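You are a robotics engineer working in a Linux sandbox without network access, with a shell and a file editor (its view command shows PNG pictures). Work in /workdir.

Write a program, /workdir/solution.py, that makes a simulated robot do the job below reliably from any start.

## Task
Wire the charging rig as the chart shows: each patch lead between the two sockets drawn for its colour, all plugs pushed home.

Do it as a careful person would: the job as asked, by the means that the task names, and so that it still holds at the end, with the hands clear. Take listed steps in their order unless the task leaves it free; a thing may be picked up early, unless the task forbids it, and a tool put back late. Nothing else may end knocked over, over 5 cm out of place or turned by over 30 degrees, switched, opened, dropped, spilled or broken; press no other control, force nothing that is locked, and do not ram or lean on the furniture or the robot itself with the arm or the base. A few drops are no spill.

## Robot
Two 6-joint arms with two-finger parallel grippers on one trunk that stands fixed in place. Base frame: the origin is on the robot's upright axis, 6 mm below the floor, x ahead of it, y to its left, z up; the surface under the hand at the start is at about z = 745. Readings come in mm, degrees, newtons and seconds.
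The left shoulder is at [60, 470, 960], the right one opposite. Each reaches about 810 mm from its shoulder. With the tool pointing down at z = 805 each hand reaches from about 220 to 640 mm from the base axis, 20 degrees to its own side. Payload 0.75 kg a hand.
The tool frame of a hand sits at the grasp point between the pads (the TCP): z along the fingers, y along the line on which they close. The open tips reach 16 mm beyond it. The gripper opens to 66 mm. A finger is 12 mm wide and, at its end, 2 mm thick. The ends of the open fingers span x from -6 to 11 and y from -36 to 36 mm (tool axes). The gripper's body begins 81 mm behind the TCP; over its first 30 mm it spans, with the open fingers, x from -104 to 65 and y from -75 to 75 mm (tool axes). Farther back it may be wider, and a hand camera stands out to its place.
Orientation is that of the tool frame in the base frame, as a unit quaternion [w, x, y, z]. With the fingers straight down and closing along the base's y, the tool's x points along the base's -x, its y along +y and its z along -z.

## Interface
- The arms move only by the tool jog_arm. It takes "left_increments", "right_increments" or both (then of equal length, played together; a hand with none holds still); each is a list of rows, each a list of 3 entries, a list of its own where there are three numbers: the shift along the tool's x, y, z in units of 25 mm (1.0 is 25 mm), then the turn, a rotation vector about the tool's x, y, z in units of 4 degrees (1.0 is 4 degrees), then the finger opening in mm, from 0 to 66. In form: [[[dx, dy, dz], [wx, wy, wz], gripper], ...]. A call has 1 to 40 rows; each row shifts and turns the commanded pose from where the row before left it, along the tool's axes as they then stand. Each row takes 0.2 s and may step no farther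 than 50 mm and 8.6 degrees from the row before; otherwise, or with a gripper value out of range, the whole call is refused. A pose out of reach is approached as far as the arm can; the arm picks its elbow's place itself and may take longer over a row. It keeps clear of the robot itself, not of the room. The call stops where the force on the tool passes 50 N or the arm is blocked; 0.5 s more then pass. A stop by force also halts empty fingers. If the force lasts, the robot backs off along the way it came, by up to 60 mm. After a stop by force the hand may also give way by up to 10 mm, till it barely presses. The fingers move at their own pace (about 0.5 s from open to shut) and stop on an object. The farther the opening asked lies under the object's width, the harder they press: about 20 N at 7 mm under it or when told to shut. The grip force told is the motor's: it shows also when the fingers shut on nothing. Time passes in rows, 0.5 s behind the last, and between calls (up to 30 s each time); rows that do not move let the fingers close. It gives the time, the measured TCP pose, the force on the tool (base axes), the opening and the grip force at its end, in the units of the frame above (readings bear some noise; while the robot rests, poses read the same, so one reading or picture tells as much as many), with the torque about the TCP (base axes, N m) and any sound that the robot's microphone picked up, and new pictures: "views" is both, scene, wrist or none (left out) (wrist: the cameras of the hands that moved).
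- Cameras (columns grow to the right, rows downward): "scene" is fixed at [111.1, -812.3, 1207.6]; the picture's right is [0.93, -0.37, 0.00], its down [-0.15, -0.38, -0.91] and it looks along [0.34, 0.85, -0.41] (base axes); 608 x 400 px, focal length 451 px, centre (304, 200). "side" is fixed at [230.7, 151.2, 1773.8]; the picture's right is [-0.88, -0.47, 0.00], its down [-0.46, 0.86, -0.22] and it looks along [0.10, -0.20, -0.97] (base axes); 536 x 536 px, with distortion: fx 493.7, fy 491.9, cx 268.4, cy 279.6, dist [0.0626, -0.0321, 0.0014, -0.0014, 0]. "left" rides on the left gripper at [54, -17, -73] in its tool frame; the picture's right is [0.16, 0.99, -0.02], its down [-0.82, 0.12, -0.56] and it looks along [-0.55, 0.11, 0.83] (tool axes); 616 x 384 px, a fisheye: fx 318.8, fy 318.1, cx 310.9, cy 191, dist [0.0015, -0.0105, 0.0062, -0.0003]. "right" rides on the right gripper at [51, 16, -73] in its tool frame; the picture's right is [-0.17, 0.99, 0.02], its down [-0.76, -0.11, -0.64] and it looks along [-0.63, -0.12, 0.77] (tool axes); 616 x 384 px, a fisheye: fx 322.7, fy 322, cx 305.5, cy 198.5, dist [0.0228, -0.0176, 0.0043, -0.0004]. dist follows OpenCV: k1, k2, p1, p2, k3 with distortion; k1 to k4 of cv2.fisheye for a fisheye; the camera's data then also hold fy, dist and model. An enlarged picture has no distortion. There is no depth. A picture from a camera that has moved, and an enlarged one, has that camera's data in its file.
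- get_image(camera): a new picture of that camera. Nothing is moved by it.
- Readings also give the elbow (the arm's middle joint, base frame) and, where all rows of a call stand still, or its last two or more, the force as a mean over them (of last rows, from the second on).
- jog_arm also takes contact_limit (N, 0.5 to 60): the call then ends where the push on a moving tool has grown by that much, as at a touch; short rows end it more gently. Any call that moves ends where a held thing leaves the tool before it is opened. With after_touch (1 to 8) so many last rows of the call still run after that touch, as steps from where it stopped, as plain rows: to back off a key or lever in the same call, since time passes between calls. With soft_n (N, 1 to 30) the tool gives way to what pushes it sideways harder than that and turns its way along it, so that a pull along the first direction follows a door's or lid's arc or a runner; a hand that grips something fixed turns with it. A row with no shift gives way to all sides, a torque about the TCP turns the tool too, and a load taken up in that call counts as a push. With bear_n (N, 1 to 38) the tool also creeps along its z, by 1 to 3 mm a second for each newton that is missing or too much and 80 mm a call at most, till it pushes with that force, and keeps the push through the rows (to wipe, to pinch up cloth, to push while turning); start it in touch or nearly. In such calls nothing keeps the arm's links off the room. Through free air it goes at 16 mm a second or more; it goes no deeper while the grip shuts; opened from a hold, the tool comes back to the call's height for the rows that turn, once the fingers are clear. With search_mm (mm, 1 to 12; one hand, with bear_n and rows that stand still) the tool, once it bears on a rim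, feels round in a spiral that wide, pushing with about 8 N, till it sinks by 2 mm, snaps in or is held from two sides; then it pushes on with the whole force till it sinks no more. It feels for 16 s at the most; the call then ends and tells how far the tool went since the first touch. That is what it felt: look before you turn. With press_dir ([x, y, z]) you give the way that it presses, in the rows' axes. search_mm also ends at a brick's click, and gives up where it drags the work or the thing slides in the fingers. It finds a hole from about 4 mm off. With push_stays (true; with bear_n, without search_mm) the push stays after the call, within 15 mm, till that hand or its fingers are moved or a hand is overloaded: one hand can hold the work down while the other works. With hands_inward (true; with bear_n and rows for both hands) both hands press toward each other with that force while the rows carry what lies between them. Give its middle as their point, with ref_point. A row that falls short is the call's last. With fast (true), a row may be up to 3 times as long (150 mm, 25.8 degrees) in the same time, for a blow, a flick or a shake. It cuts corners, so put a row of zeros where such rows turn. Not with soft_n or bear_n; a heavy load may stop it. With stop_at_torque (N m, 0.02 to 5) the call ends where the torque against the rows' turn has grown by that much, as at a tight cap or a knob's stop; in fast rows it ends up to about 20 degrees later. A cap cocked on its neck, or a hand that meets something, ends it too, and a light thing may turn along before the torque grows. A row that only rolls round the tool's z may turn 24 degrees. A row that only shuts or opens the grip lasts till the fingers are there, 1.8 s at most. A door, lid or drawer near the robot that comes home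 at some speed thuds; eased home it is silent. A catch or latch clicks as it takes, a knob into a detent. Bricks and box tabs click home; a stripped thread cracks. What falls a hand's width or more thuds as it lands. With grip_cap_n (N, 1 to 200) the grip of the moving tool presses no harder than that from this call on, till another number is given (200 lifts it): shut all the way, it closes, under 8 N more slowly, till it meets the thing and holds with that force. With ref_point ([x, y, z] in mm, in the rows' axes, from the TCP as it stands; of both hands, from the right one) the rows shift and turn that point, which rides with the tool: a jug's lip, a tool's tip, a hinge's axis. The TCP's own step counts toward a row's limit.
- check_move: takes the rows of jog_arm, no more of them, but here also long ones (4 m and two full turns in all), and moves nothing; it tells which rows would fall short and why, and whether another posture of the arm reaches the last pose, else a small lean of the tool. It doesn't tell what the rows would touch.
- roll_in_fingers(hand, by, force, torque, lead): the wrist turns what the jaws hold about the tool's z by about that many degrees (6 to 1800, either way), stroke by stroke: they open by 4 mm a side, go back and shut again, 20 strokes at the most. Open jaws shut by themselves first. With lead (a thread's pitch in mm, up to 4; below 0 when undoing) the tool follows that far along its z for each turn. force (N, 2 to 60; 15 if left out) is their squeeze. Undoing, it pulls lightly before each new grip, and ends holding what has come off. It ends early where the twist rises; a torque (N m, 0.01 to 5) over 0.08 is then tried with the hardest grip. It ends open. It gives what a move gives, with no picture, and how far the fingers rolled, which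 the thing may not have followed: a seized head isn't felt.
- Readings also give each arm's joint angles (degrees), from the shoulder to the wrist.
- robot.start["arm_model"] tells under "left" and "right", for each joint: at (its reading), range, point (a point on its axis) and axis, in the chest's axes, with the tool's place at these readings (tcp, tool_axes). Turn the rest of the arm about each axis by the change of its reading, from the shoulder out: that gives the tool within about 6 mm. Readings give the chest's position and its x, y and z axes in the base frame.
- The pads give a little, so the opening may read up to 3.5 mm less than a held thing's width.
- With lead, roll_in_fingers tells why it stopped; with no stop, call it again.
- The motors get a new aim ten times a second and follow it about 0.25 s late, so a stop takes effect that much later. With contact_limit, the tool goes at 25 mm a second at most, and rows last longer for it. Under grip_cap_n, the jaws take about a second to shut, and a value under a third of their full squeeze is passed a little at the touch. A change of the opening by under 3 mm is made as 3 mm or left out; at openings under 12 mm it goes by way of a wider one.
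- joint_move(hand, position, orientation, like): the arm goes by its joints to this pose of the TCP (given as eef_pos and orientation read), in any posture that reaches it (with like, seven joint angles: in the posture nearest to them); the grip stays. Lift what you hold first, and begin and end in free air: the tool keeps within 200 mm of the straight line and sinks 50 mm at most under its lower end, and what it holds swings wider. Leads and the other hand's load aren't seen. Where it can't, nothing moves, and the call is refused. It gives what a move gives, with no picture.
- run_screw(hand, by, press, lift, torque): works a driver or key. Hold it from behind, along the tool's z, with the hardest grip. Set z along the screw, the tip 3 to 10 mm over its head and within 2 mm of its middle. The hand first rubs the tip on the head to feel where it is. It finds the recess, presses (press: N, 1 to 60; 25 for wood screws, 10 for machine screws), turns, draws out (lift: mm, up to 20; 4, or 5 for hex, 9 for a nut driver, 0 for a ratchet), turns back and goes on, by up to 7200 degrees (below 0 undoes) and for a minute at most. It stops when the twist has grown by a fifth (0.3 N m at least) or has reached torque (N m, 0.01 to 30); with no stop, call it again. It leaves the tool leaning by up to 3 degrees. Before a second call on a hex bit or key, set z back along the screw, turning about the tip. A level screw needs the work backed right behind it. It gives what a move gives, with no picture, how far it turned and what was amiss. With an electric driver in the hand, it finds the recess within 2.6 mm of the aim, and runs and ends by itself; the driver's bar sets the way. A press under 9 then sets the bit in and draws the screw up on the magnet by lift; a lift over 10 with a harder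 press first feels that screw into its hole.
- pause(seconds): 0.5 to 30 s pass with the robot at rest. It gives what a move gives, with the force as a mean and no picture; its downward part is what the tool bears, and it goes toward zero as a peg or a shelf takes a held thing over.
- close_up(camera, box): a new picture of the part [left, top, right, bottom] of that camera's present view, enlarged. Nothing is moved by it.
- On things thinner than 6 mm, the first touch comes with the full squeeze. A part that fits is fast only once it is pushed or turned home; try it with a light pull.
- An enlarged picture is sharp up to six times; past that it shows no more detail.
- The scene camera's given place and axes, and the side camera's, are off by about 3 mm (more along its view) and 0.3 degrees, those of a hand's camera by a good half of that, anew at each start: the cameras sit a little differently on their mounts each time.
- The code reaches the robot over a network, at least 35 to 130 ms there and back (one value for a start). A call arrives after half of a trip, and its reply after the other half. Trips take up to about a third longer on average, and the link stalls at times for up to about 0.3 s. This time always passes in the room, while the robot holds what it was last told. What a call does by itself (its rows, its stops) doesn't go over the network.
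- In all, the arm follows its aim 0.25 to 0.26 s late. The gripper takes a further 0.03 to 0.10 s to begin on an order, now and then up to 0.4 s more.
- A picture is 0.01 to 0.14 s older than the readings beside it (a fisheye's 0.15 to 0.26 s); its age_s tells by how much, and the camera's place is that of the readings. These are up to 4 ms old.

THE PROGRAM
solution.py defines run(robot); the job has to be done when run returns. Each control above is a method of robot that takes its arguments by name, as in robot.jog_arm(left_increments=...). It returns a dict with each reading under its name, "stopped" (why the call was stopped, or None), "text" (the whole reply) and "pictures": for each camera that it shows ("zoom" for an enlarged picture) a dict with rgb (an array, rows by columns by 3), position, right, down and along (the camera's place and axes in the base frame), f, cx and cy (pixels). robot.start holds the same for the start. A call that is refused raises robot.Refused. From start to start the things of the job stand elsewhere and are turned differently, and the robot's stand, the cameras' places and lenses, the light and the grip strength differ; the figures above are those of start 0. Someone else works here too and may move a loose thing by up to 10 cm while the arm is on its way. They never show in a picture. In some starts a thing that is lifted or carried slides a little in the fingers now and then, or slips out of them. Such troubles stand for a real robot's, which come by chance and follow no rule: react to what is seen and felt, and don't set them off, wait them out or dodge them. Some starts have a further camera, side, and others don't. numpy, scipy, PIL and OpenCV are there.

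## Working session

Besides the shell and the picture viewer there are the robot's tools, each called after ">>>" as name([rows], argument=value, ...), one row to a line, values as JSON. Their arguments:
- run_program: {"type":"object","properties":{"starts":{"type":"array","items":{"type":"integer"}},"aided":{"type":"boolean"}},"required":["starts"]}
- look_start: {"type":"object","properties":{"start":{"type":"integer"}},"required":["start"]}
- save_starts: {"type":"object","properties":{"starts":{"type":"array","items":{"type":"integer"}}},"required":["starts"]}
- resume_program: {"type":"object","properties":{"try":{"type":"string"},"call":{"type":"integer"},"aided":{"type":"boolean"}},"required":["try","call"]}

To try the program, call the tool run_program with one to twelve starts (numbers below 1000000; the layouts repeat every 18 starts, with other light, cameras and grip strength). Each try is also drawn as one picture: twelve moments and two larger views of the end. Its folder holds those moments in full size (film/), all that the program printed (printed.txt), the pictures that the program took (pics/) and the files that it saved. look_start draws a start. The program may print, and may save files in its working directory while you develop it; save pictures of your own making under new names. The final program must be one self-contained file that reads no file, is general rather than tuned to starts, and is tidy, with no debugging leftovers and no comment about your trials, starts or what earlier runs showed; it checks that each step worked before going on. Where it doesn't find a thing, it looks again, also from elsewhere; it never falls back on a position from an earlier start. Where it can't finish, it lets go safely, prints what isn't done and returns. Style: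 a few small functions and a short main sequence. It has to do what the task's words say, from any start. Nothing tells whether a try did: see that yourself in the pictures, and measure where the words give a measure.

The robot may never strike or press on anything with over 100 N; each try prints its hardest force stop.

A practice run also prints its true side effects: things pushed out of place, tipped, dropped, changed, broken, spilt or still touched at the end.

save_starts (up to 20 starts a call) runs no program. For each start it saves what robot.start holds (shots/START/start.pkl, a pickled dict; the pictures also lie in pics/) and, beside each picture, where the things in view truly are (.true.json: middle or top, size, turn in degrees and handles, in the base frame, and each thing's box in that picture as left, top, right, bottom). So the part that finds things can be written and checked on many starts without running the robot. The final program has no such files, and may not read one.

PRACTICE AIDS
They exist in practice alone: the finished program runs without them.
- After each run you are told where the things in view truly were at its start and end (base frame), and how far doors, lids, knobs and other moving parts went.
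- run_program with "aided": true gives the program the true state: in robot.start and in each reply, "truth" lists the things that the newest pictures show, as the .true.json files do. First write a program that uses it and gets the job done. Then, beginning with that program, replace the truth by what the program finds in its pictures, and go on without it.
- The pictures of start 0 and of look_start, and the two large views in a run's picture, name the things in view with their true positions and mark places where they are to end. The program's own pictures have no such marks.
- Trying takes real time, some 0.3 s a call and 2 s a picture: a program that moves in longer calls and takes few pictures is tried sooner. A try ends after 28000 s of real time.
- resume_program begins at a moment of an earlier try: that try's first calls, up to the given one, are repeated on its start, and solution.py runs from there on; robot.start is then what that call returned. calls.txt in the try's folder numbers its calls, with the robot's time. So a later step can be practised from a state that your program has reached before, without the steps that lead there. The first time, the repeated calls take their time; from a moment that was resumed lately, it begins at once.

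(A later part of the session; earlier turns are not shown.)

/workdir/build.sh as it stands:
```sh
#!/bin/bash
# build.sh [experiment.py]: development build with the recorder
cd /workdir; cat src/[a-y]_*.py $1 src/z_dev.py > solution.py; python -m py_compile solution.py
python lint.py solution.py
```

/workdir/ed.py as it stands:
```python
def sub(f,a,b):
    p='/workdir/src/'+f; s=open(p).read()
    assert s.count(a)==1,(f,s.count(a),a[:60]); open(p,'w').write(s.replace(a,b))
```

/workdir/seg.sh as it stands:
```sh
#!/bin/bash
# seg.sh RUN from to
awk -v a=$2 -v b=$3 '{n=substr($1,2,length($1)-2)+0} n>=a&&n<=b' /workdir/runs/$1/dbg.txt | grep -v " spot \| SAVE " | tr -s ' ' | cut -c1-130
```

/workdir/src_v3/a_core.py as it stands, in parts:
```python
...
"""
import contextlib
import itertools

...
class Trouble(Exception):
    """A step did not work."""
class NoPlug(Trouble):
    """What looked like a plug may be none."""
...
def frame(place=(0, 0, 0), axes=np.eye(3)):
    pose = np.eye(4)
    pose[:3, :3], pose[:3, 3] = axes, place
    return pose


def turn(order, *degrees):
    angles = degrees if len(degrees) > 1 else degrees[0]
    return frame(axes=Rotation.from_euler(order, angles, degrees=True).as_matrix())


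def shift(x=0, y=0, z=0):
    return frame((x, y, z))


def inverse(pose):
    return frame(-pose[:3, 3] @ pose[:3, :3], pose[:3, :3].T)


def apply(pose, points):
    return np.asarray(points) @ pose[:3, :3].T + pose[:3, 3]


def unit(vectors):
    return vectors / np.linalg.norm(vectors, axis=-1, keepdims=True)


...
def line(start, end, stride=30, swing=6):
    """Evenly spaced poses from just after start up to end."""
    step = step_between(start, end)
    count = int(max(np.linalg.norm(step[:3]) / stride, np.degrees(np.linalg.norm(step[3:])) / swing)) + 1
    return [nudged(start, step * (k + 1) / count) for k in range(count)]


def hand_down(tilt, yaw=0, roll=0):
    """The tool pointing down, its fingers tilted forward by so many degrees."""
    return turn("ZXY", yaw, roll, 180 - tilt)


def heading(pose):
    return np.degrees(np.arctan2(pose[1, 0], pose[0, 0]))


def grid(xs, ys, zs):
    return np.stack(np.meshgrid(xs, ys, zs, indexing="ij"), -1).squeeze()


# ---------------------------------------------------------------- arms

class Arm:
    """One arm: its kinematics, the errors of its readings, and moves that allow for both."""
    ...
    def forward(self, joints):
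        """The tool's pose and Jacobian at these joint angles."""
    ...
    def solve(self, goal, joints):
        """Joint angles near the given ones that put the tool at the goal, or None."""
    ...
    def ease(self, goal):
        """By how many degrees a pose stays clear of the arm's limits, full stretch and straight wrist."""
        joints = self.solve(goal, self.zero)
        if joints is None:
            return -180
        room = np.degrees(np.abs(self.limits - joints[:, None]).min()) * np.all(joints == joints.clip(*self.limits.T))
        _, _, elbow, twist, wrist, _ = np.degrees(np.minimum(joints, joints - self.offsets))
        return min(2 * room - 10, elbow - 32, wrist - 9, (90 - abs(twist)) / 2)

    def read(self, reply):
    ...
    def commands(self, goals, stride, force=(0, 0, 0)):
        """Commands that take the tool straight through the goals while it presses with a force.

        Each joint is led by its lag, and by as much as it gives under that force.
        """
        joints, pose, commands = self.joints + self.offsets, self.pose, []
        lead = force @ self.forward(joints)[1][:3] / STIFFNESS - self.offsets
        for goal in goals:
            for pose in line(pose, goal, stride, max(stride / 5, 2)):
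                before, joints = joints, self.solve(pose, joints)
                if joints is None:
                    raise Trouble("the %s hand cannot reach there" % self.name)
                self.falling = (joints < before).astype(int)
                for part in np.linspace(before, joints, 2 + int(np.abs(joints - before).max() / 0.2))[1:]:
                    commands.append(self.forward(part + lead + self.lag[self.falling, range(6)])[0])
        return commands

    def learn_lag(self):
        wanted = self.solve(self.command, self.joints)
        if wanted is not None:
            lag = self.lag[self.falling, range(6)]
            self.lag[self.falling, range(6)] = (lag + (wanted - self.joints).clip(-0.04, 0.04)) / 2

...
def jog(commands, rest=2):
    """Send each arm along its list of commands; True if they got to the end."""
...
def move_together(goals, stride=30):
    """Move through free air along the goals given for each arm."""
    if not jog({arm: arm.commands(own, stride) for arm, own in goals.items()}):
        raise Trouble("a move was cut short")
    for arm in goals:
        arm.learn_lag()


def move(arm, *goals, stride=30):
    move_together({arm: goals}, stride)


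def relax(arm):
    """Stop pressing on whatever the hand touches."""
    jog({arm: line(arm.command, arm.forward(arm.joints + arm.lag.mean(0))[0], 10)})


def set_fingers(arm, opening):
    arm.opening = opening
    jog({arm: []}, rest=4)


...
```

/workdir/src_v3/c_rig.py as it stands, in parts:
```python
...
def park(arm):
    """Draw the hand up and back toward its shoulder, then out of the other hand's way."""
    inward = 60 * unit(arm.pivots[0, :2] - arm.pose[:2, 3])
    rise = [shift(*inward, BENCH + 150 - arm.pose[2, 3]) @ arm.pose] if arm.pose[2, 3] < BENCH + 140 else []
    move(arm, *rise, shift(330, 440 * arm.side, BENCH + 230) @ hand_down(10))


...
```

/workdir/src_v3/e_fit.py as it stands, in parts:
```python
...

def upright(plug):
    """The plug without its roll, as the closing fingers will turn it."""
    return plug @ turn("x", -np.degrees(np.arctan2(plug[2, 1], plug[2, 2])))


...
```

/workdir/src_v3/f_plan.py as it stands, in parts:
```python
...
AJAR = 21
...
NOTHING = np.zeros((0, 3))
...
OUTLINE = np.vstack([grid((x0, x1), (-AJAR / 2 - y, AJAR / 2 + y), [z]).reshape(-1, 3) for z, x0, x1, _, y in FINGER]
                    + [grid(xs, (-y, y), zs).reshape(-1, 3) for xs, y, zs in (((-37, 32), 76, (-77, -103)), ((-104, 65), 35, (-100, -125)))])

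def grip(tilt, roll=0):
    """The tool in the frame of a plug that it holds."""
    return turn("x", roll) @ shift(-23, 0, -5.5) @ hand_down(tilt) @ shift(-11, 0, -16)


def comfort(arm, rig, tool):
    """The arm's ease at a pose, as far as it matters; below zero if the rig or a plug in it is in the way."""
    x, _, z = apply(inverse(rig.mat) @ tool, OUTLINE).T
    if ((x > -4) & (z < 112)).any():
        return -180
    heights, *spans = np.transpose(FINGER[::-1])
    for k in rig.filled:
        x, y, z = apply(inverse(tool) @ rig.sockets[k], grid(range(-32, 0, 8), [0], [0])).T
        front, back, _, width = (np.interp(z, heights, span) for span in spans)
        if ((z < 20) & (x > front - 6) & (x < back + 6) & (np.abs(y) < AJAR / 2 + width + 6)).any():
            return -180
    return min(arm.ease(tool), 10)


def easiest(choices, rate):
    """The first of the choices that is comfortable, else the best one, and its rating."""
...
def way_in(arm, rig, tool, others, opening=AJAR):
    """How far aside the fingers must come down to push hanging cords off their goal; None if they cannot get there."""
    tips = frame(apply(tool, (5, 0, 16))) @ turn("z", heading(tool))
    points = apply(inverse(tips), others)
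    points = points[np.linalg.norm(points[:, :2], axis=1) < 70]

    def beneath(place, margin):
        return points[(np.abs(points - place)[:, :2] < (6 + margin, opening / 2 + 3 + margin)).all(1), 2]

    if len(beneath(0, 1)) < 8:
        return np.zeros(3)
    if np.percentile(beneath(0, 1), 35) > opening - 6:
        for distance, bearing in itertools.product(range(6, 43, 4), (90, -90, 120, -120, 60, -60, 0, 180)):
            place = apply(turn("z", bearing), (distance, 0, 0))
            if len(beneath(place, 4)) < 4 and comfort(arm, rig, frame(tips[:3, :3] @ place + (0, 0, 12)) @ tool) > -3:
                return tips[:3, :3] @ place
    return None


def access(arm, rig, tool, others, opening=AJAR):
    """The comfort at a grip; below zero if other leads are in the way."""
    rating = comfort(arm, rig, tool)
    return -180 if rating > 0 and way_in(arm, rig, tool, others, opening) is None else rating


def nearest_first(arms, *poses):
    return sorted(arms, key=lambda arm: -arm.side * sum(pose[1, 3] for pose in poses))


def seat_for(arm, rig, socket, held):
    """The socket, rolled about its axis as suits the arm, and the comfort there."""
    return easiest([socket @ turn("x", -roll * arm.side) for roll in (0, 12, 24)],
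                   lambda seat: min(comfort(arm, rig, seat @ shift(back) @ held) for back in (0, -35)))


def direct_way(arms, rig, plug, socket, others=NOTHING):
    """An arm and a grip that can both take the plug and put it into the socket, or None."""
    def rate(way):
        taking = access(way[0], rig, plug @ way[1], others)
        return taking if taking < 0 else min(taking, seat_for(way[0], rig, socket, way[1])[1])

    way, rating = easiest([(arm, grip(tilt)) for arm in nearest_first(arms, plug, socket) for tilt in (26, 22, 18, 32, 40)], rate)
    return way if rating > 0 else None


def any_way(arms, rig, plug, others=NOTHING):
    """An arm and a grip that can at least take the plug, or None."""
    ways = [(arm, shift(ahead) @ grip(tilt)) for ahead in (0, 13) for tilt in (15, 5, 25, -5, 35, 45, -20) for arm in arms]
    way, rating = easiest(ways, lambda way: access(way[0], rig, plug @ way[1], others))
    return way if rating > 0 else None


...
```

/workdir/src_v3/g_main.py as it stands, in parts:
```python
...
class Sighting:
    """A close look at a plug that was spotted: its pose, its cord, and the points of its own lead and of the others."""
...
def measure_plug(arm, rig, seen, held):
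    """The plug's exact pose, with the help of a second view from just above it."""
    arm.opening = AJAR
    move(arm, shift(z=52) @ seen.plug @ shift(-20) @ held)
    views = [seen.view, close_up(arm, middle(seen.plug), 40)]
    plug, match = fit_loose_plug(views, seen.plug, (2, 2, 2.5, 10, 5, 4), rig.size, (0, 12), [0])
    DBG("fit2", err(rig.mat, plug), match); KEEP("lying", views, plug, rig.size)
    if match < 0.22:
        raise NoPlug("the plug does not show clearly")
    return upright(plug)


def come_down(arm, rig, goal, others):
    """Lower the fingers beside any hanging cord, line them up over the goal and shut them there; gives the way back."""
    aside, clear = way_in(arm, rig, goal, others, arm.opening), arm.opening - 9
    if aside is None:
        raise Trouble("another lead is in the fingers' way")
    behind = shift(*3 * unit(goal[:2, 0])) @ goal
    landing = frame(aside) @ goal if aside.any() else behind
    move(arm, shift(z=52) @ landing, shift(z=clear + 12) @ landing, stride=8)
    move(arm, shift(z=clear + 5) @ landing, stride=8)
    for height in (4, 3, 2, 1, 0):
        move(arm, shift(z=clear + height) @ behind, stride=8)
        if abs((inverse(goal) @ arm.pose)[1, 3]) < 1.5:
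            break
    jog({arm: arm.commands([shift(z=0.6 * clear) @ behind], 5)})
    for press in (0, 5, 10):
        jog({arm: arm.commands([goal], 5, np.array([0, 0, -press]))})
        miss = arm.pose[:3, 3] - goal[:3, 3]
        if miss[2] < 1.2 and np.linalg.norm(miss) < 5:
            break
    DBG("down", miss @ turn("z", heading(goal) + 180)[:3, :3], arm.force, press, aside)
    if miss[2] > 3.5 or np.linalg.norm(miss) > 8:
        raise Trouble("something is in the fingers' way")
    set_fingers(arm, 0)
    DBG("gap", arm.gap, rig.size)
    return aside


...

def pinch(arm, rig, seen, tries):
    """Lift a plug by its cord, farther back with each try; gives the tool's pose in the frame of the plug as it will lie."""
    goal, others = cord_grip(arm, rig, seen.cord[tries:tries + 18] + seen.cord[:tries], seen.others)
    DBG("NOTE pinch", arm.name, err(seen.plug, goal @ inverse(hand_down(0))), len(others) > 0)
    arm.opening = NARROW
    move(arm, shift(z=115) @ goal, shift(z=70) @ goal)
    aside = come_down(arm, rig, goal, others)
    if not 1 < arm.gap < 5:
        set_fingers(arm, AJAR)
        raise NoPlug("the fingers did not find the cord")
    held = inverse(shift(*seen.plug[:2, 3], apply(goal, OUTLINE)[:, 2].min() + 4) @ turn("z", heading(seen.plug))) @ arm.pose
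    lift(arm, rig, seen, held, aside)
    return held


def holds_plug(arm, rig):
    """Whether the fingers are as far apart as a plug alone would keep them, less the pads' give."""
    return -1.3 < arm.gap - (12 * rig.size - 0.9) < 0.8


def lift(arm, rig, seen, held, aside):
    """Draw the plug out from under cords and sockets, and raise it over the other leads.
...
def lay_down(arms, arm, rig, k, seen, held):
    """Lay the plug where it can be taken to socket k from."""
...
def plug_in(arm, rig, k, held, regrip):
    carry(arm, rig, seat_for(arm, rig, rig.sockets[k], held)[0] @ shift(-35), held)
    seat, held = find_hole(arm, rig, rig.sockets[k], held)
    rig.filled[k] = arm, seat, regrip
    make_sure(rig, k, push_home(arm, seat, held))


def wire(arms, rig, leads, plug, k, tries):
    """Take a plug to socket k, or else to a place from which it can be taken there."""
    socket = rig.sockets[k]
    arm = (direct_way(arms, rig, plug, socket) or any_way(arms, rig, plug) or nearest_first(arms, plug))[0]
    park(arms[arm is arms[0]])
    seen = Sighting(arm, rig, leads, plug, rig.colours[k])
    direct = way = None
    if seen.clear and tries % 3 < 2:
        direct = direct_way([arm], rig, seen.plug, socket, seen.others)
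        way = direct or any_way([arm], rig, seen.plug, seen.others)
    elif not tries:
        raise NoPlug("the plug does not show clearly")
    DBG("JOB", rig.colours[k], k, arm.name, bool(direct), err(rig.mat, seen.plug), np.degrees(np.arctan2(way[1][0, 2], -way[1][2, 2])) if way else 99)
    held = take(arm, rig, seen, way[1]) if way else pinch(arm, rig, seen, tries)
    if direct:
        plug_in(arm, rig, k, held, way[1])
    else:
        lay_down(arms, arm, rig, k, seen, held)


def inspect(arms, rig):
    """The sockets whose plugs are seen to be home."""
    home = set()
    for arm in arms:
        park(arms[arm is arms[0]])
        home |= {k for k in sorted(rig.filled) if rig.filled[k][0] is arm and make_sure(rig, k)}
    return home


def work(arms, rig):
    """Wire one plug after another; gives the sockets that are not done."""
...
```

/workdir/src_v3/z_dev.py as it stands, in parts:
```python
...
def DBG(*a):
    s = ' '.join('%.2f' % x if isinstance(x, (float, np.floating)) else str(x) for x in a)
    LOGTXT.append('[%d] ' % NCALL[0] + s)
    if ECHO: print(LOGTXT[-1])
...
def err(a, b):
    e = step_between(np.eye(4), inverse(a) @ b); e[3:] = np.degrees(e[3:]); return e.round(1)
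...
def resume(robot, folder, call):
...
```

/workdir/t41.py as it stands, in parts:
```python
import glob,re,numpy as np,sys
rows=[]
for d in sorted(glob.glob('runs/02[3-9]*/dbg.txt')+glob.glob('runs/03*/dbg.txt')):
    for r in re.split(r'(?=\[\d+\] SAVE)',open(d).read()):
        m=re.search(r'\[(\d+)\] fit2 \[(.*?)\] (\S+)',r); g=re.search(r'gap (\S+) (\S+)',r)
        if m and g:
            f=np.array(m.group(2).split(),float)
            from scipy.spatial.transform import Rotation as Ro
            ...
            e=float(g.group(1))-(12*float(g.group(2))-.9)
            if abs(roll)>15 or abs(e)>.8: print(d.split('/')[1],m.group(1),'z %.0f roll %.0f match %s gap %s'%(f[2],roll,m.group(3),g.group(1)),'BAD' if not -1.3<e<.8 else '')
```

```bash
cd /workdir && python - <<'E'
from ed import sub
sub('src/f_plan.py','''rig.sockets[k], grid(range(-32, 0, 8), [0], [0])).T''','''rig.sockets[k], grid(range(-40, 0, 8), [0], range(-40, 1, 10))).T''')
sub('src/f_plan.py','''below zero if the rig or a plug in it is in the way."""''','''below zero if the rig or a plug in it bars the way down there."""''')

sub('src/a_core.py','''def grid(xs, ys, zs):''','''def facing(tool):
    """By how many degrees a hand is turned from straight ahead."""
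    return np.degrees(np.arctan2(-tool[0, 1], tool[1, 1]))


def grid(xs, ys, zs):''')
sub('src/a_core.py','''wrist - 9, (90 - abs(twist)) / 2)''','''wrist - 9, (90 - abs(twist)) / 2, 165 - abs(facing(goal)))''')
sub('src/a_core.py','''        for goal in goals:
            for pose in line(pose, goal, stride, max(stride / 5, 2)):
                before, joints = joints, self.solve(pose, joints)
                if joints is None:
                    raise Trouble("the %s hand cannot reach there" % self.name)
                self.falling = (joints < before).astype(int)
                for part in np.linspace(before, joints, 2 + int(np.abs(joints - before).max() / 0.2))[1:]:
                    commands.append(self.forward(part + lead + self.lag[self.falling, range(6)])[0])
''','''        for pose in route(self.pose, goals, stride):
            before, joints = joints, self.solve(pose, joints)
            if joints is None:
                raise Trouble("the %s hand cannot reach there" % self.name)
            self.falling = (joints < before).astype(int)
            for part in np.linspace(before, joints, 2 + int(np.abs(joints - before).max() / 0.2))[1:]:
                commands.append(self.forward(part + lead + self.lag[self.falling, range(6)])[0])
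''')
sub('src/a_core.py','''        joints, pose, commands = self.joints + self.offsets, self.pose, []''','''        joints, commands = self.joints + self.offsets, []''')
sub('src/a_core.py','''# ---------------------------------------------------------------- arms

''','''def route(tool, goals, stride):
    """Poses of a hand on its way through the goals; it makes wide turns by the front, away from its wrist's stop."""
    poses = [tool]
    for goal in goals:
        if abs(facing(goal) - facing(poses[-1])) > 170:
            poses += line(poses[-1], frame((poses[-1] + goal)[:3, 3] / 2) @ hand_down(10), stride)
        poses += line(poses[-1], goal, stride, max(stride / 5, 2))
    return poses[1:]


# ---------------------------------------------------------------- arms

''')
sub('src/a_core.py','''        if wanted is not None:
            lag''','''        if wanted is not None and np.linalg.norm(self.force) < 18:
            lag''')
sub('src/a_core.py','''    for arm in goals:
        arm.learn_lag()''','''    for arm in goals:
        if np.linalg.norm(arm.force) > 27:
            relax(arm)
            raise Trouble("the %s hand has met something" % arm.name)
        arm.learn_lag()''')
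E
grep -n "def grid" -A4 src/a_core.py; ./seg.sh 029_start210 217 262; ./seg.sh 029_start210 523 560;  ./seg.sh 029_start210 757 900 | grep -v "push\|probe\|aimed"; python t22.py 029_start210 -200 200 900
```

```text
93:def grid(xs, ys, zs):
94-    return np.stack(np.meshgrid(xs, ys, zs, indexing="ij"), -1).squeeze()
95-
96-
97-# ---------------------------------------------------------------- arms
[217] home [-0.3 1. -0.4 -1.8 0.1 0.2] 0.46
[226] costs 6:0.72 0:1.03 8:1.28 11:1.69 7:1.75
[232] fit1 [-31.7 25. -0.7 3.4 -0.4 -34.3] 0.37 [-7.7 0.8 -0.7 3.3 0.8 5.6] False 0.14
[232] JOB black 6 left True [-31.7 25. -0.7 0.2 0.6 -34.3] 32.00
[234] fit2 [-34.7 26.3 0.7 4.1 11.5 -34.8] 0.44
[234] TROUBLE the hand cannot get at the plug
[246] costs 6:0.88 0:0.92 8:1.20 11:1.65 7:1.88
[252] fit1 [-32.2 24.7 -0.7 0.8 2.2 -35.8] 0.38 [-4.1 0.2 -0.7 -0. 2.3 4.1] False 0.28
[252] JOB black 6 left True [-32.2 24.7 -0.7 0.7 2.2 -35.8] 32.00
[254] fit2 [-34.4 26. 0.3 2.9 11.5 -34.5] 0.43
[254] TROUBLE the hand cannot get at the plug
[532] costs 11:1.04 1:1.13 6:1.34 7:1.61 9:3.20
[538] fit1 [ -23. -138.3 -0.4 -0.6 -0.7 -4.4] 0.38 [-2.9 -0.4 -0.4 -0.5 -0.7 0.6] False 16.34
[538] JOB green 11 right False [ -23. -138.3 -0.4 -0. -0.7 -4.4] 99
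[538] NOTE pinch right [-55.1 -1. 13.8 1.5 -14.2 10.6] True
[547] down [-0.34 2.65 3.19] [-11.1 -7.1 12.5] 10 [2.99 9.54 0. ]
[548] gap 0.00 0.94
[549] TROUBLE the fingers did not find the cord
[757] home [-0.3 0.2 -0.5 -0.3 -0.2 -0.4] 0.44
[766] costs 6:1.36
[772] fit1 [-42.6 26.5 -1. -0.5 15. 4.1] 0.49 [-3.8 -2.4 -1. 0.2 15. -0.9] False 4.59
[772] JOB black 6 left False [-42.6 26.5 -1. -0.5 15. 4.1] 99
[772] NOTE pinch left [-46.1 0.8 7.7 0. -29.9 5.4] True
[778] down [ 0.47 1.33 -0.47] [-7.3 10.1 2.3] 0 [-2.72 9.62 0. ]
[779] gap 0.00 0.94
[780] TROUBLE the fingers did not find the cord
[792] costs 6:0.91
[798] fit1 [ 64.2 -328.3 1. 0.2 -0.5 -3. ] 0.30 [ 2.7 2.3 1. 0.2 -0.5 2. ] False 48.47
[798] JOB black 6 right False [ 64.2 -328.3 1. -0. -0.5 -3. ] 99
[798] TROUBLE the hand cannot take the lead where it lies
[807] costs 6:1.25
[813] fit1 [-39.5 16.6 -1.2 -5. -0.5 2.6] 0.38 [-1.5 -1.4 -1.2 -5. -0.5 2.6] False 0.95
[813] JOB black 6 left False [-39.5 16.6 -1.2 0. -0.4 2.7] 99
[813] NOTE pinch left [ -62.6 -0.1 14.4 21.7 2. -168.7] True
[820] down [-3.44 0.35 0.78] [ 3.1 -3.1 1.8] 0 [-7.13 20.81 0. ]
[821] gap 2.80 0.94
[821] approach 22.00 0.00
[822] rest at [-120. 44.5 0. 0. 0. 0. ] 1 88.36
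[836] costs 6:0.17
[842] fit1 [-118.2 78.3 -2.7 19.1 13. 27.7] 0.47 [-3. -2.7 -2.7 21.6 7.6 -1.9] False 4.90
[842] JOB black 6 right True [-118.2 78.3 -2.7 -2. 7.6 29.5] 40.00
[844] fit2 [-121.7 77.6 1.9 18.5 15.3 26.3] 0.40
[851] down [-4.52 -1.94 -5.2 ] [-4.5 -8.7 2.1] 10 [0. 0. 0.]
[852] gap 10.10 0.94
[852] approach 0.00 27.85
[855] hand [ 2.7 -0.1 0.3 0.2 -1.2 -0.4] 0.23 10.10
[868] home [ 0.2 -0.4 -0.5 -1.7 -0.6 -0.3] 0.46
[871] home [-0.7 0.2 0.4 -0.1 -1.1 0.2] 0.42
[873] home [-1. 0.7 0.4 -0.5 -0.8 0.7] 0.45
[875] home [-1. 0.2 0.3 0.4 -1.7 -0.3] 0.47
[877] home [-0.4 0.7 -0.6 -1.5 -1. 0.6] 0.44
[879] home [-1.1 0.6 -0.2 -1.4 1. -0.5] 0.54
[881] home [-0.8 1. -0.3 -1.8 0.9 0.4] 0.45
[884] home [-0.2 -0.2 -0.3 -1.7 -0.2 -0. ] 0.47
[886] home [-0.3 0.6 0.1 -0.9 -0.6 -0.3] 0.48
[888] home [-0.7 0.6 0.2 -2.1 -0.2 -1. ] 0.50
[890] home [-0.1 0.4 -0.6 -1. 0.2 -0.4] 0.43
[892] home [-0.2 -0.2 -0.1 -0.1 -0.6 -0.1] 0.46
[894] home [-0.3 -0.8 -0.8 -0.4 0.1 -0.4] 0.43
[896] cpu 293.50Traceback (most recent call last):
  File "<stdin>", line 2, in <module>
  File "/workdir/ed.py", line 2, in sub
    p='/workdir/src/'+f; s=open(p).read()
                           ~~~~^^^
FileNotFoundError: [Errno 2] No such file or directory: '/workdir/src/src/f_plan.py'
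```

```bash
cd /workdir && diff -r src src_v3 && python - <<'E'
from ed import sub
sub('f_plan.py','''rig.sockets[k], grid(range(-32, 0, 8), [0], [0])).T''','''rig.sockets[k], grid(range(-40, 0, 8), [0], range(-40, 1, 10))).T''')
sub('f_plan.py','''below zero if the rig or a plug in it is in the way."""''','''below zero if the rig or a plug in it bars the way down there."""''')

sub('a_core.py','''def grid(xs, ys, zs):''','''def facing(tool):
    """By how many degrees a hand is turned from straight ahead."""
    return np.degrees(np.arctan2(-tool[0, 1], tool[1, 1]))


def grid(xs, ys, zs):''')
sub('a_core.py','''wrist - 9, (90 - abs(twist)) / 2)''','''wrist - 9, (90 - abs(twist)) / 2, 165 - abs(facing(goal)))''')
sub('a_core.py','''        for goal in goals:
            for pose in line(pose, goal, stride, max(stride / 5, 2)):
                before, joints = joints, self.solve(pose, joints)
                if joints is None:
                    raise Trouble("the %s hand cannot reach there" % self.name)
                self.falling = (joints < before).astype(int)
                for part in np.linspace(before, joints, 2 + int(np.abs(joints - before).max() / 0.2))[1:]:
                    commands.append(self.forward(part + lead + self.lag[self.falling, range(6)])[0])
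''','''        for pose in route(self.pose, goals, stride):
            before, joints = joints, self.solve(pose, joints)
            if joints is None:
                raise Trouble("the %s hand cannot reach there" % self.name)
            self.falling = (joints < before).astype(int)
            for part in np.linspace(before, joints, 2 + int(np.abs(joints - before).max() / 0.2))[1:]:
                commands.append(self.forward(part + lead + self.lag[self.falling, range(6)])[0])
''')
sub('a_core.py','''        joints, pose, commands = self.joints + self.offsets, self.pose, []''','''        joints, commands = self.joints + self.offsets, []''')
sub('a_core.py','''# ---------------------------------------------------------------- arms

''','''def route(tool, goals, stride):
    """Poses of a hand on its way through the goals; it makes wide turns by the front, away from its wrist's stop."""
    poses = [tool]
    for goal in goals:
        if abs(facing(goal) - facing(poses[-1])) > 170:
            poses += line(poses[-1], frame((poses[-1] + goal)[:3, 3] / 2) @ hand_down(10), stride)
        poses += line(poses[-1], goal, stride, max(stride / 5, 2))
    return poses[1:]


# ---------------------------------------------------------------- arms

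''')
sub('a_core.py','''        if wanted is not None:
            lag''','''        if wanted is not None and np.linalg.norm(self.force) < 18:
            lag''')
E
diff -r src src_v3 | wc -l
```

```text
56
```

View /workdir/tmp/m.png

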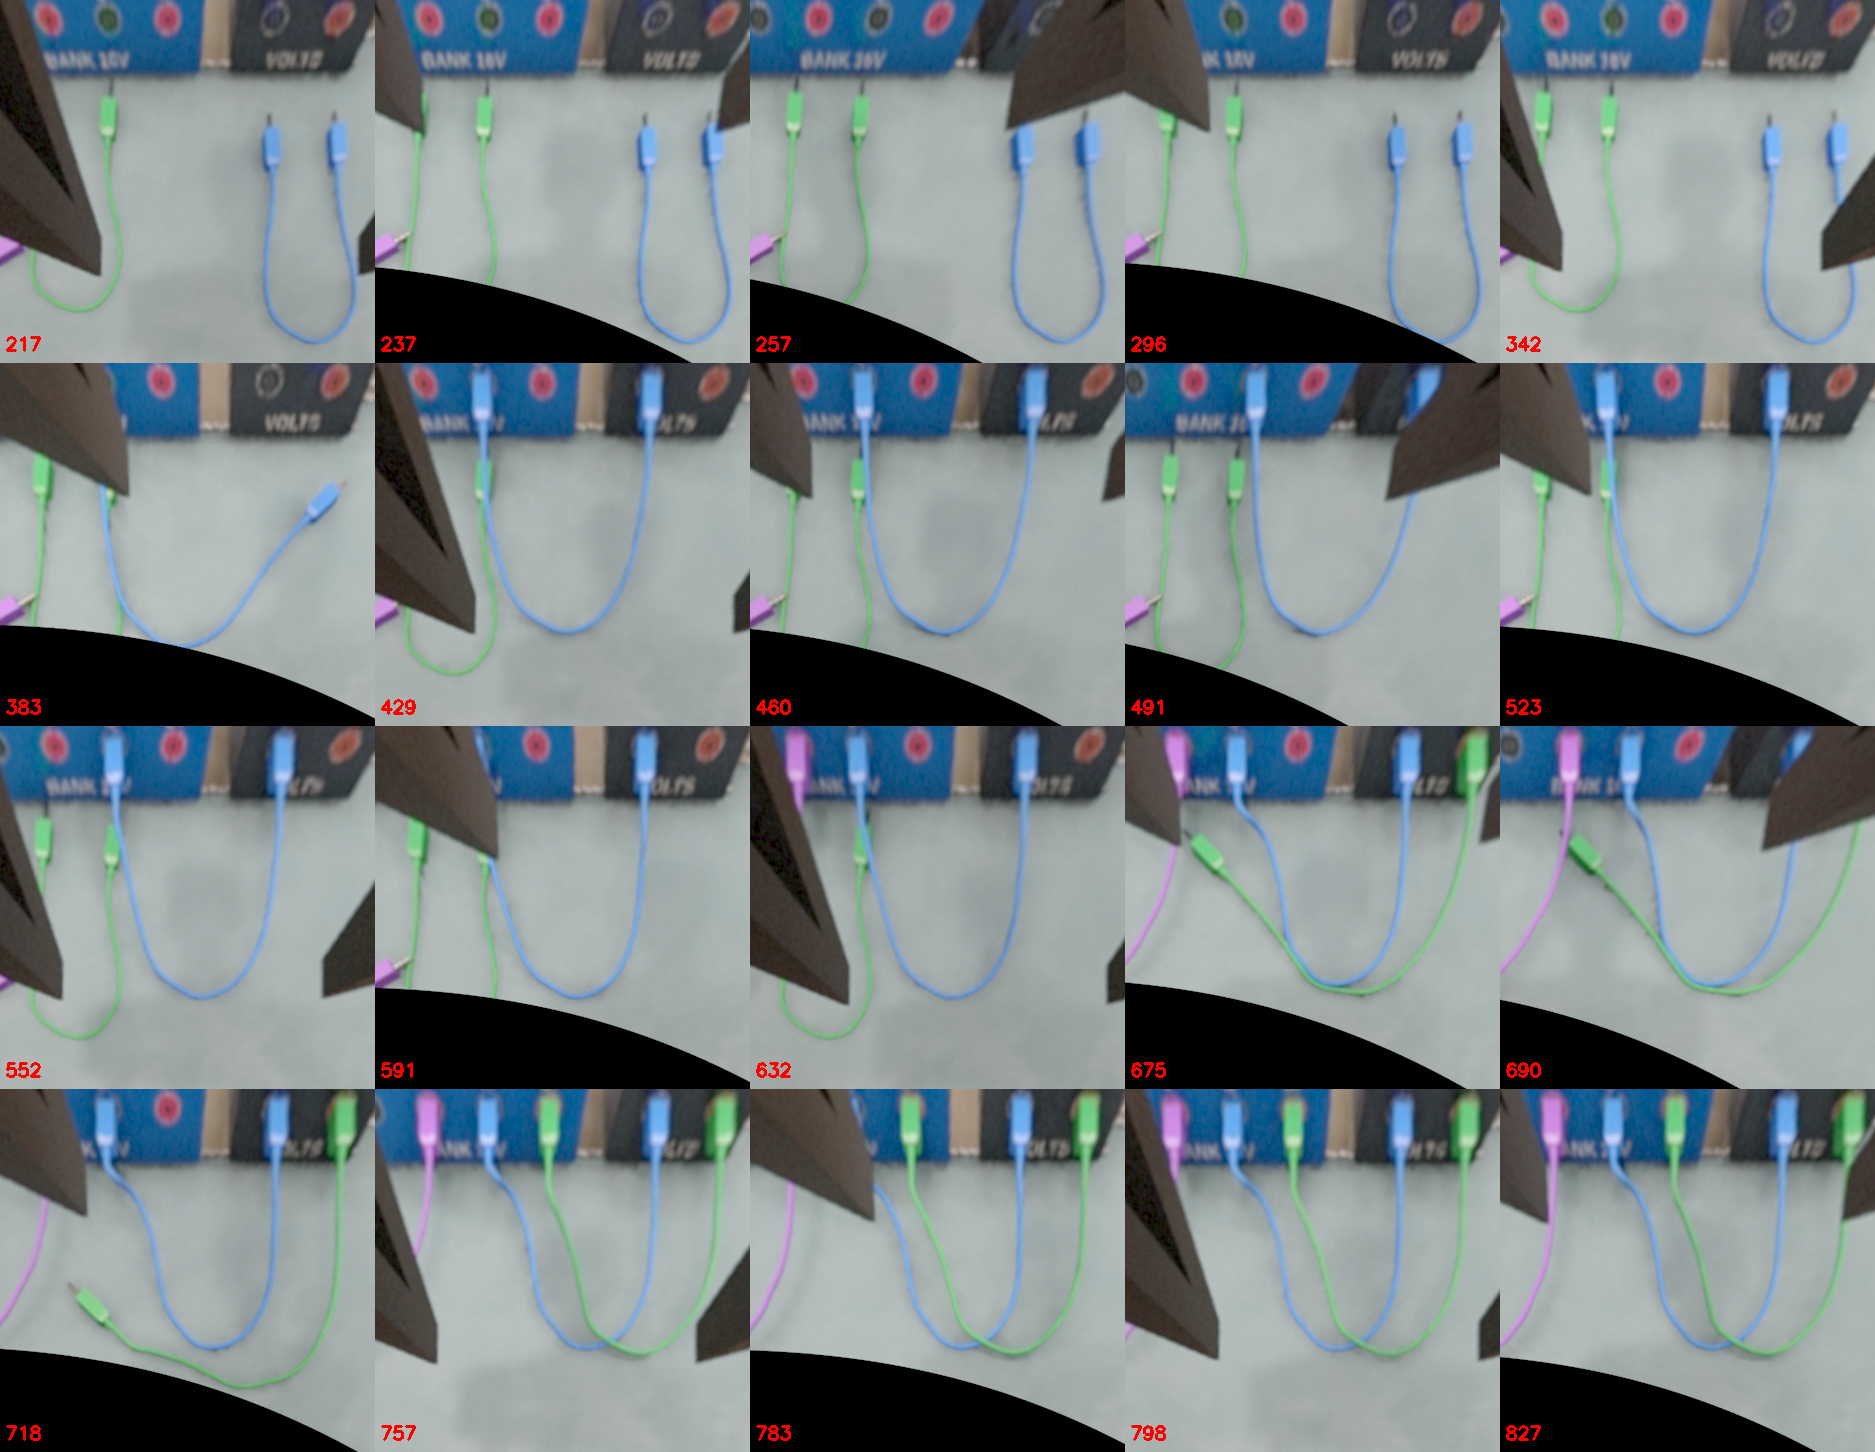

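```bash
cd /workdir && sed -i 's/abs(roll)>15/abs(roll)>6/' t41.py && python t41.py | grep -v BAD; python - <<'E'
from ed import sub
sub('a_core.py','''import contextlib
''','''import collections
import contextlib
''')
sub('a_core.py','''def grid(xs, ys, zs):''','''def above(tool, height):
    """The tool raised in the plane between its fingers."""
    return frame(height * unit((0, 0, 1) - tool[2, 1] * tool[:3, 1])) @ tool


def grid(xs, ys, zs):''')
sub('e_fit.py','''def upright(plug):
    """The plug without its roll, as the closing fingers will turn it."""
    return plug @ turn("x", -np.degrees(np.arctan2(plug[2, 1], plug[2, 2])))
''','''def upright(plug, limit=90):
    """The plug without its roll, unless that is beyond a limit."""
    roll = np.degrees(np.arctan2(plug[2, 1], plug[2, 2]))
    return plug @ turn("x", -roll if abs(roll) < limit else 0)
''')
sub('f_plan.py','''

def grip(tilt, roll=0):''','''# How to take a plug, and whether it can go to its socket in that grip.
Way = collections.namedtuple("Way", "arm grip direct")


def grip(tilt, roll=0):''')
sub('f_plan.py','''35) > opening - 6:''','''35) > 15:''')
sub('f_plan.py','''    """An arm and a grip that can both take the plug and put it into the socket, or None."""
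    def rate(way):
        taking = access(way[0], rig, plug @ way[1], others)
        return taking if taking < 0 else min(taking, seat_for(way[0], rig, socket, way[1])[1])

    way, rating = easiest([(arm, grip(tilt)) for''','''    """A way to both take the plug and put it into the socket, or None."""
    def rate(way):
        taking = access(way.arm, rig, plug @ way.grip, others)
        return taking if taking < 0 else min(taking, seat_for(way.arm, rig, socket, way.grip)[1])

    way, rating = easiest([Way(arm, grip(tilt), True) for''')
sub('f_plan.py','''def any_way(arms, rig, plug, others=NOTHING):
    """An arm and a grip that can at least take the plug, or None."""
    ways = [(arm, shift(ahead) @ grip(tilt)) for ahead in (0, 13) for tilt in (15, 5, 25, -5, 35, 45, -20) for arm in arms]
    way, rating = easiest(ways, lambda way: access(way[0], rig, plug @ way[1], others))
    return way if rating > 0 else None
''','''def any_way(arms, rig, plug, socket, others=NOTHING):
    """The direct way, or else a way to at least take the plug, or None."""
    ways = [Way(arm, shift(ahead) @ grip(tilt), False) for ahead in (0, 13) for tilt in (15, 5, 25, -5, 35, 45, -20) for arm in arms]
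    way, rating = easiest(ways, lambda way: access(way.arm, rig, plug @ way.grip, others))
    return direct_way(arms, rig, plug, socket, others) or (way if rating > 0 else None)
''')
s=open('src/g_main.py').read()
a=s.index('def come_down('); b=s.index('def pinch(')
s=s[:a]+'''def come_down(arm, rig, goal, others, slack):
    """Lower the fingers beside any hanging cord, line them up over the goal and shut them there; gives the way back."""
    def within(height):
        miss = arm.pose[:3, 3] - goal[:3, 3]
        return miss[2] < height and np.linalg.norm(miss) < height + 4

    aside = way_in(arm, rig, goal, others, arm.opening)
    if aside is None:
        raise Trouble("another lead is in the fingers' way")
    behind = shift(*3 * unit(goal[:2, 0])) @ goal
    landing = frame(aside) @ goal if aside.any() else behind
    move(arm, above(landing, 52), above(landing, 24), stride=8)
    move(arm, above(landing, 17), stride=8)
    for height in range(16, 11, -1):
        move(arm, above(behind, height), stride=8)
        if abs((inverse(goal) @ arm.pose)[1, 3]) < 1.5:
            break
    for pose, push in ((above(behind, 7), 0), (goal, 0), (goal, 5), (goal, 10)):
        if not within(1.2) and np.linalg.norm(arm.force) < 25:
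            jog({arm: arm.commands([pose], 5, np.array([0, 0, -push]))})
    DBG("down", (arm.pose[:3, 3] - goal[:3, 3]) @ turn("z", heading(goal) + 180)[:3, :3], arm.force, 0, aside)
    if not within(slack):
        raise Trouble("something is in the fingers' way")
    set_fingers(arm, 0)
    DBG("gap", arm.gap, rig.size)
    return aside


def take(arm, rig, seen, held):
    """Grip a lying plug and lift it; gives the tool's pose in the plug's frame."""
    goal = seen.plug @ held
    bottom = apply(seen.plug, grid((-26, 0), (-6, 6), (-6, 6)) * rig.size)[..., 2].min()
    aside = come_down(arm, rig, above(goal, max(bottom + 0.5 - apply(goal, OUTLINE)[:, 2].min(), 0)), seen.others, 3.5)
    if not holds_plug(arm, rig):
        set_fingers(arm, AJAR)
        raise Trouble("the fingers did not close on the plug alone")
    held = inverse(seen.plug) @ arm.pose
    held = shift(held[0, 3], 0, held[2, 3]) @ hand_down(np.degrees(np.arctan2(held[0, 2], -held[2, 2])))
    lift(arm, rig, seen, held, aside)
    return held


'''+s[b:]
a=s.index('    socket = rig.sockets[k]\n    arm = (direct_way'); b=s.index('def inspect(')
s=s[:a]+'''    socket = rig.sockets[k]
    way = any_way(arms, rig, plug, socket)
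    arm = way.arm if way else nearest_first(arms, plug)[0]
    park(arms[arm is arms[0]])
    seen = Sighting(arm, rig, leads, plug, rig.colours[k])
    if not seen.clear and not tries:
        raise NoPlug("the plug does not show clearly")
    way = seen.clear and tries % 3 < 2 and any_way([arm], rig, seen.plug, socket, seen.others)
    if way:
        seen.plug = measure_plug(arm, rig, seen, way.grip)
        way = any_way([arm], rig, seen.plug, socket, seen.others)
    DBG("JOB", rig.colours[k], k, arm.name, bool(way and way.direct), err(rig.mat, seen.plug), np.degrees(np.arctan2(way[1][0, 2], -way[1][2, 2])) if way else 99)
    held = take(arm, rig, seen, way.grip) if way else pinch(arm, rig, seen, tries)
    if way and way.direct:
        plug_in(arm, rig, k, held, way.grip)
    else:
        lay_down(arms, arm, rig, k, seen, held)


'''+s[b:]
s=s.replace('''aside = come_down(arm, rig, goal, others)
    if not 1''','''aside = come_down(arm, rig, goal, others, 6)
    if not 1''').replace('''    return upright(plug)


def come_down''','''    return upright(plug, 10)


def come_down''')
open('src/g_main.py','w').write(s)
E
cat x_go.py; cat rep.py
```

```text
023_start1 463 z 0 roll 6 match 0.37 gap 10.40 
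025_start29 602 z 0 roll 13 match 0.33 gap 10.20 
025_start32 713 z 6 roll 7 match 0.36 gap 11.70 
025_start34 796 z 1 roll -12 match 0.41 gap 10.10 
029_start209 307 z -6 roll -11 match 0.32 gap 10.50 
029_start210 844 z 2 roll 22 match 0.40 gap 10.10 
029_start215 523 z 1 roll 6 match 0.38 gap 11.20 


BASE = '025_start35'
def run(robot):
    global ROUNDS
    ROUNDS = 7
    arms, rig, held = resume(robot, BASE, 961)
    print(work(arms, rig))
    for a in arms: park(a)
"""rep.py RUN: one line per round"""
import sys,glob,re
for d in [d for d in sorted(glob.glob("/workdir/runs/%s*"%sys.argv[1])) if glob.glob(d+"/dbg.txt")]:
    L=open(d+'/dbg.txt').read().split('\n'); print('==',d.split('/')[-1],open(d+'/printed.txt').read().strip()[-150:]); rounds=[]
    for l in L:
        if ' SAVE ' in l: rounds.append([])
        if rounds: rounds[-1].append(l)
    if not rounds: print('\n'.join(x[:200] for x in L[-8:]))
    for r in rounds:
        g=lambda w:[l for l in r if re.match(r'\[\d+\] '+w,l)]
        nums=lambda l:[float(x) for x in re.findall(r'-?\d+\.?\d*',l.split(' ',2)[2])]
        job=g('JOB'); o=r[0].split()[0]
        if job: w=job[0].split(); n=nums(job[0]); o+=' %s>%s %s%s (%d,%d,%d) t%d'%(w[2],w[3],w[4][0],'' if w[5]=='True' else ' RELAY',n[1],n[2],n[6],n[7])
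        o+=' m'+'/'.join('%d'%(100*nums(l)[6]) for l in g('(fit1|fit2|hand)'))
        if g('probe'): o+=' probes%d'%len(g('probe'))
        if g('approach'): o+=' up%d,out%d'%tuple(nums(g('approach')[0]))
        if g('push'): sn=[l.split()[2] for l in g('push') if 'snap' in l]; o+=' F'+(','.join(sn) if sn else g('push')[-1].split()[2]+' NOSNAP')
        if g('home'): o+=' home '+' '.join('%.1f/%d'%(nums(l)[0],100*nums(l)[6]) for l in g('home'))
        ex=g('(TROUBLE|STOP|Traceback|NOTE)')
        for l in ex: o+=' | '+l[:110]
        odd=ex or (g('approach') and nums(g('approach')[0])[0]>0) or 'NOSNAP' in o or 'RELAY' in o or len(g('probe'))>2 or (job and len(g('home'))>1) or not job
        if len(sys.argv)>2 or odd: print(o)
        if g('Traceback'): print('\n'.join(r[-9:]))
```

```bash
cd /workdir && cat > x_go.py <<'E'


BASE = '029_start204'
def run(robot):
    global ROUNDS
    ROUNDS = 5
    arms, rig, held = resume(robot, BASE, 705)
    print(work(arms, rig))
    for a in arms: park(a)
E
./build.sh x_go.py; grep -n "def wire" -A28 src/g_main.py | head -40
```

```text
unused: ['_', 'restore', 'scene_zoom']
273:def wire(arms, rig, leads, plug, k, tries):
274-    """Take a plug to socket k, or else to a place from which it can be taken there."""
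275-    socket = rig.sockets[k]
276-    way = any_way(arms, rig, plug, socket)
277-    arm = way.arm if way else nearest_first(arms, plug)[0]
278-    park(arms[arm is arms[0]])
279-    seen = Sighting(arm, rig, leads, plug, rig.colours[k])
280-    if not seen.clear and not tries:
281-        raise NoPlug("the plug does not show clearly")
282-    way = seen.clear and tries % 3 < 2 and any_way([arm], rig, seen.plug, socket, seen.others)
283-    if way:
284-        seen.plug = measure_plug(arm, rig, seen, way.grip)
285-        way = any_way([arm], rig, seen.plug, socket, seen.others)
286-    DBG("JOB", rig.colours[k], k, arm.name, bool(way and way.direct), err(rig.mat, seen.plug), np.degrees(np.arctan2(way[1][0, 2], -way[1][2, 2])) if way else 99)
287-    held = take(arm, rig, seen, way.grip) if way else pinch(arm, rig, seen, tries)
288-    if way and way.direct:
289-        plug_in(arm, rig, k, held, way.grip)
290-    else:
291-        lay_down(arms, arm, rig, k, seen, held)
292-
293-
294-def inspect(arms, rig):
295-    """The sockets whose plugs are seen to be home."""
296-    home = set()
297-    for arm in arms:
298-        park(arms[arm is arms[0]])
299-        home |= {k for k in sorted(rig.filled) if rig.filled[k][0] is arm and make_sure(rig, k)}
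300-    return home
301-
```

>>> resume_program(try="029_start204", call=705)

```text
start 204: the program ran to its end; ended at 1509 s after 98 calls; force stops 0; side effects: none; picture: runs/030_start204/film.png
truly, at the start (base frame, mm): red patch lead middle [324.0, 104.0, 744.0]; red patch plug middle [407.0, 164.0, 747.0], turned -68.0 degrees; red patch plug middle [425.0, 115.0, 747.0], turned -68.0 degrees; yellow patch lead middle [375.0, 255.0, 744.0]; yellow patch plug middle [480.0, 262.0, 747.0], turned -100.0 degrees; yellow patch plug middle [471.0, 211.0, 747.0], turned -100.0 degrees; purple patch lead middle [434.0, -88.0, 744.0]; purple patch plug middle [535.0, -73.0, 747.0], turned -96.0 degrees; purple patch plug middle [529.0, -125.0, 747.0], turned -96.0 degrees; black patch lead middle [351.0, 45.0, 744.0]; black patch plug middle [458.0, 51.0, 747.0], turned -101.0 degrees; black patch plug middle [447.0, 0.0, 747.0], turned -101.0 degrees; blue patch lead middle [361.0, -366.0, 744.0]; blue patch plug middle [437.0, -297.0, 747.0], turned -63.0 degrees; blue patch plug middle [460.0, -343.0, 747.0], turned -63.0 degrees; green patch lead middle [439.0, -250.0, 744.0]
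truly, at the end (base frame, mm): red patch lead middle [470.0, 212.0, 765.0]; red patch plug middle [558.0, 269.0, 785.0], turned -91.0 degrees; red patch plug middle [557.0, 156.0, 785.0], turned -90.0 degrees; yellow patch lead middle [483.0, 141.0, 781.0]; yellow patch plug middle [557.0, 227.0, 785.0], turned -90.0 degrees; yellow patch plug middle [556.0, 26.0, 785.0], turned -91.0 degrees; purple patch lead middle [461.0, -77.0, 766.0]; purple patch plug middle [556.0, -22.0, 785.0], turned -90.0 degrees; purple patch plug middle [555.0, -134.0, 785.0], turned -91.0 degrees; black patch lead middle [501.0, 54.0, 780.0]; black patch plug middle [556.0, 100.0, 785.0], turned -90.0 degrees; black patch plug middle [555.0, -90.0, 785.0], turned -91.0 degrees; blue patch lead middle [460.0, -234.0, 767.0]; blue patch plug middle [555.0, -178.0, 785.0], turned -90.0 degrees; blue patch plug middle [554.0, -290.0, 785.0], turned -90.0 degrees; green patch lead middle [460.0, -279.0, 768.0]
[]
```

```bash
cd /workdir && ./seg.sh 030_start204 0 75
```

```text
[9] costs 2:0.63
[15] fit1 [-86. 144. 19.4 38.3 -14.3 4.6] 0.39 [ -7.3 -2.1 19.4 37.6 -15.9 -0.2] False 16.48
[15] JOB red 2 left False [-86. 144. 19.4 -0. -14.7 -0.3] 99
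[15] NOTE pinch left [-38.8 0.6 2.9 0.2 14.7 1.4] False
[23] down [ 0.77 -3.24 2.71] [11. -9.4 12.4] 0 [0. 0. 0.]
[24] gap 3.50 1.00
[24] approach 0.00 38.69
[25] rest at [-70. 190.3 0. 0. 0. 0. ] 1 45.12
[39] costs 2:0.88
[45] fit1 [-61.9 170.2 0.5 4.2 -3.7 -0.7] 0.36 [-1.8 -0.7 0.5 4.3 -3.5 4.3] False 0.23
[47] fit2 [-63.4 171.4 3.2 19.8 1.7 -0.8] 0.40
[47] JOB red 2 left True [-63.4 171.4 3.2 19.8 1.7 -0.8] 26.00
[53] down [ 0.23 -2.28 0.37] [ 7.3 -8.8 0.7] 0 [0. 0. 0.]
[54] gap 10.80 1.00
[54] approach 0.00 0.00
[57] hand [ 2.6 0.2 -1.4 -0.1 -0.5 -0.1] 0.37 10.80
[60] aimed [-21. -0.6 0.4 -0.1 0.1 -0.2] [-7.7 4.9 1.6]
[61] probe [-10.2 -0.2 -1.9 0.2 0.5 0.1] [-12.3 7.9 3.2]
[62] push 14 [-5.4 0.7 -1.3 -0.3 -0. -0.5] [-10.8 -0.2 -3.8] 10.80 
[63] push 18 [-2.2 1. -1. -0.3 0.1 0.1] [-19.2 2.3 -1.4] 10.80 
[64] push 22 [ 1.4 0.6 -1.4 -0.1 0.3 0.3] [-21.1 -0.5 -0.9] 10.80 snap
[65] push 25 [ 1.9 0.4 -2. 0. 0.6 0.2] [-31.7 3.7 1.6] 10.80 
[70] home [-0.4 -0.1 -0.1 0.5 -0.3 0. ] 0.47
[73] home [-0.1 0.6 -0.2 0.7 -0. 0. ] 0.44
[75] home [-0.5 0.3 0.4 1.1 -1. -0.2] 0.46
```

```bash
cd /workdir && ./build.sh; df -h /workdir | tail -1
```

```text
unused: ['_', 'restore', 'resume', 'scene_zoom']
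/dev/vda        252G  5.8G   76G   8% /
```

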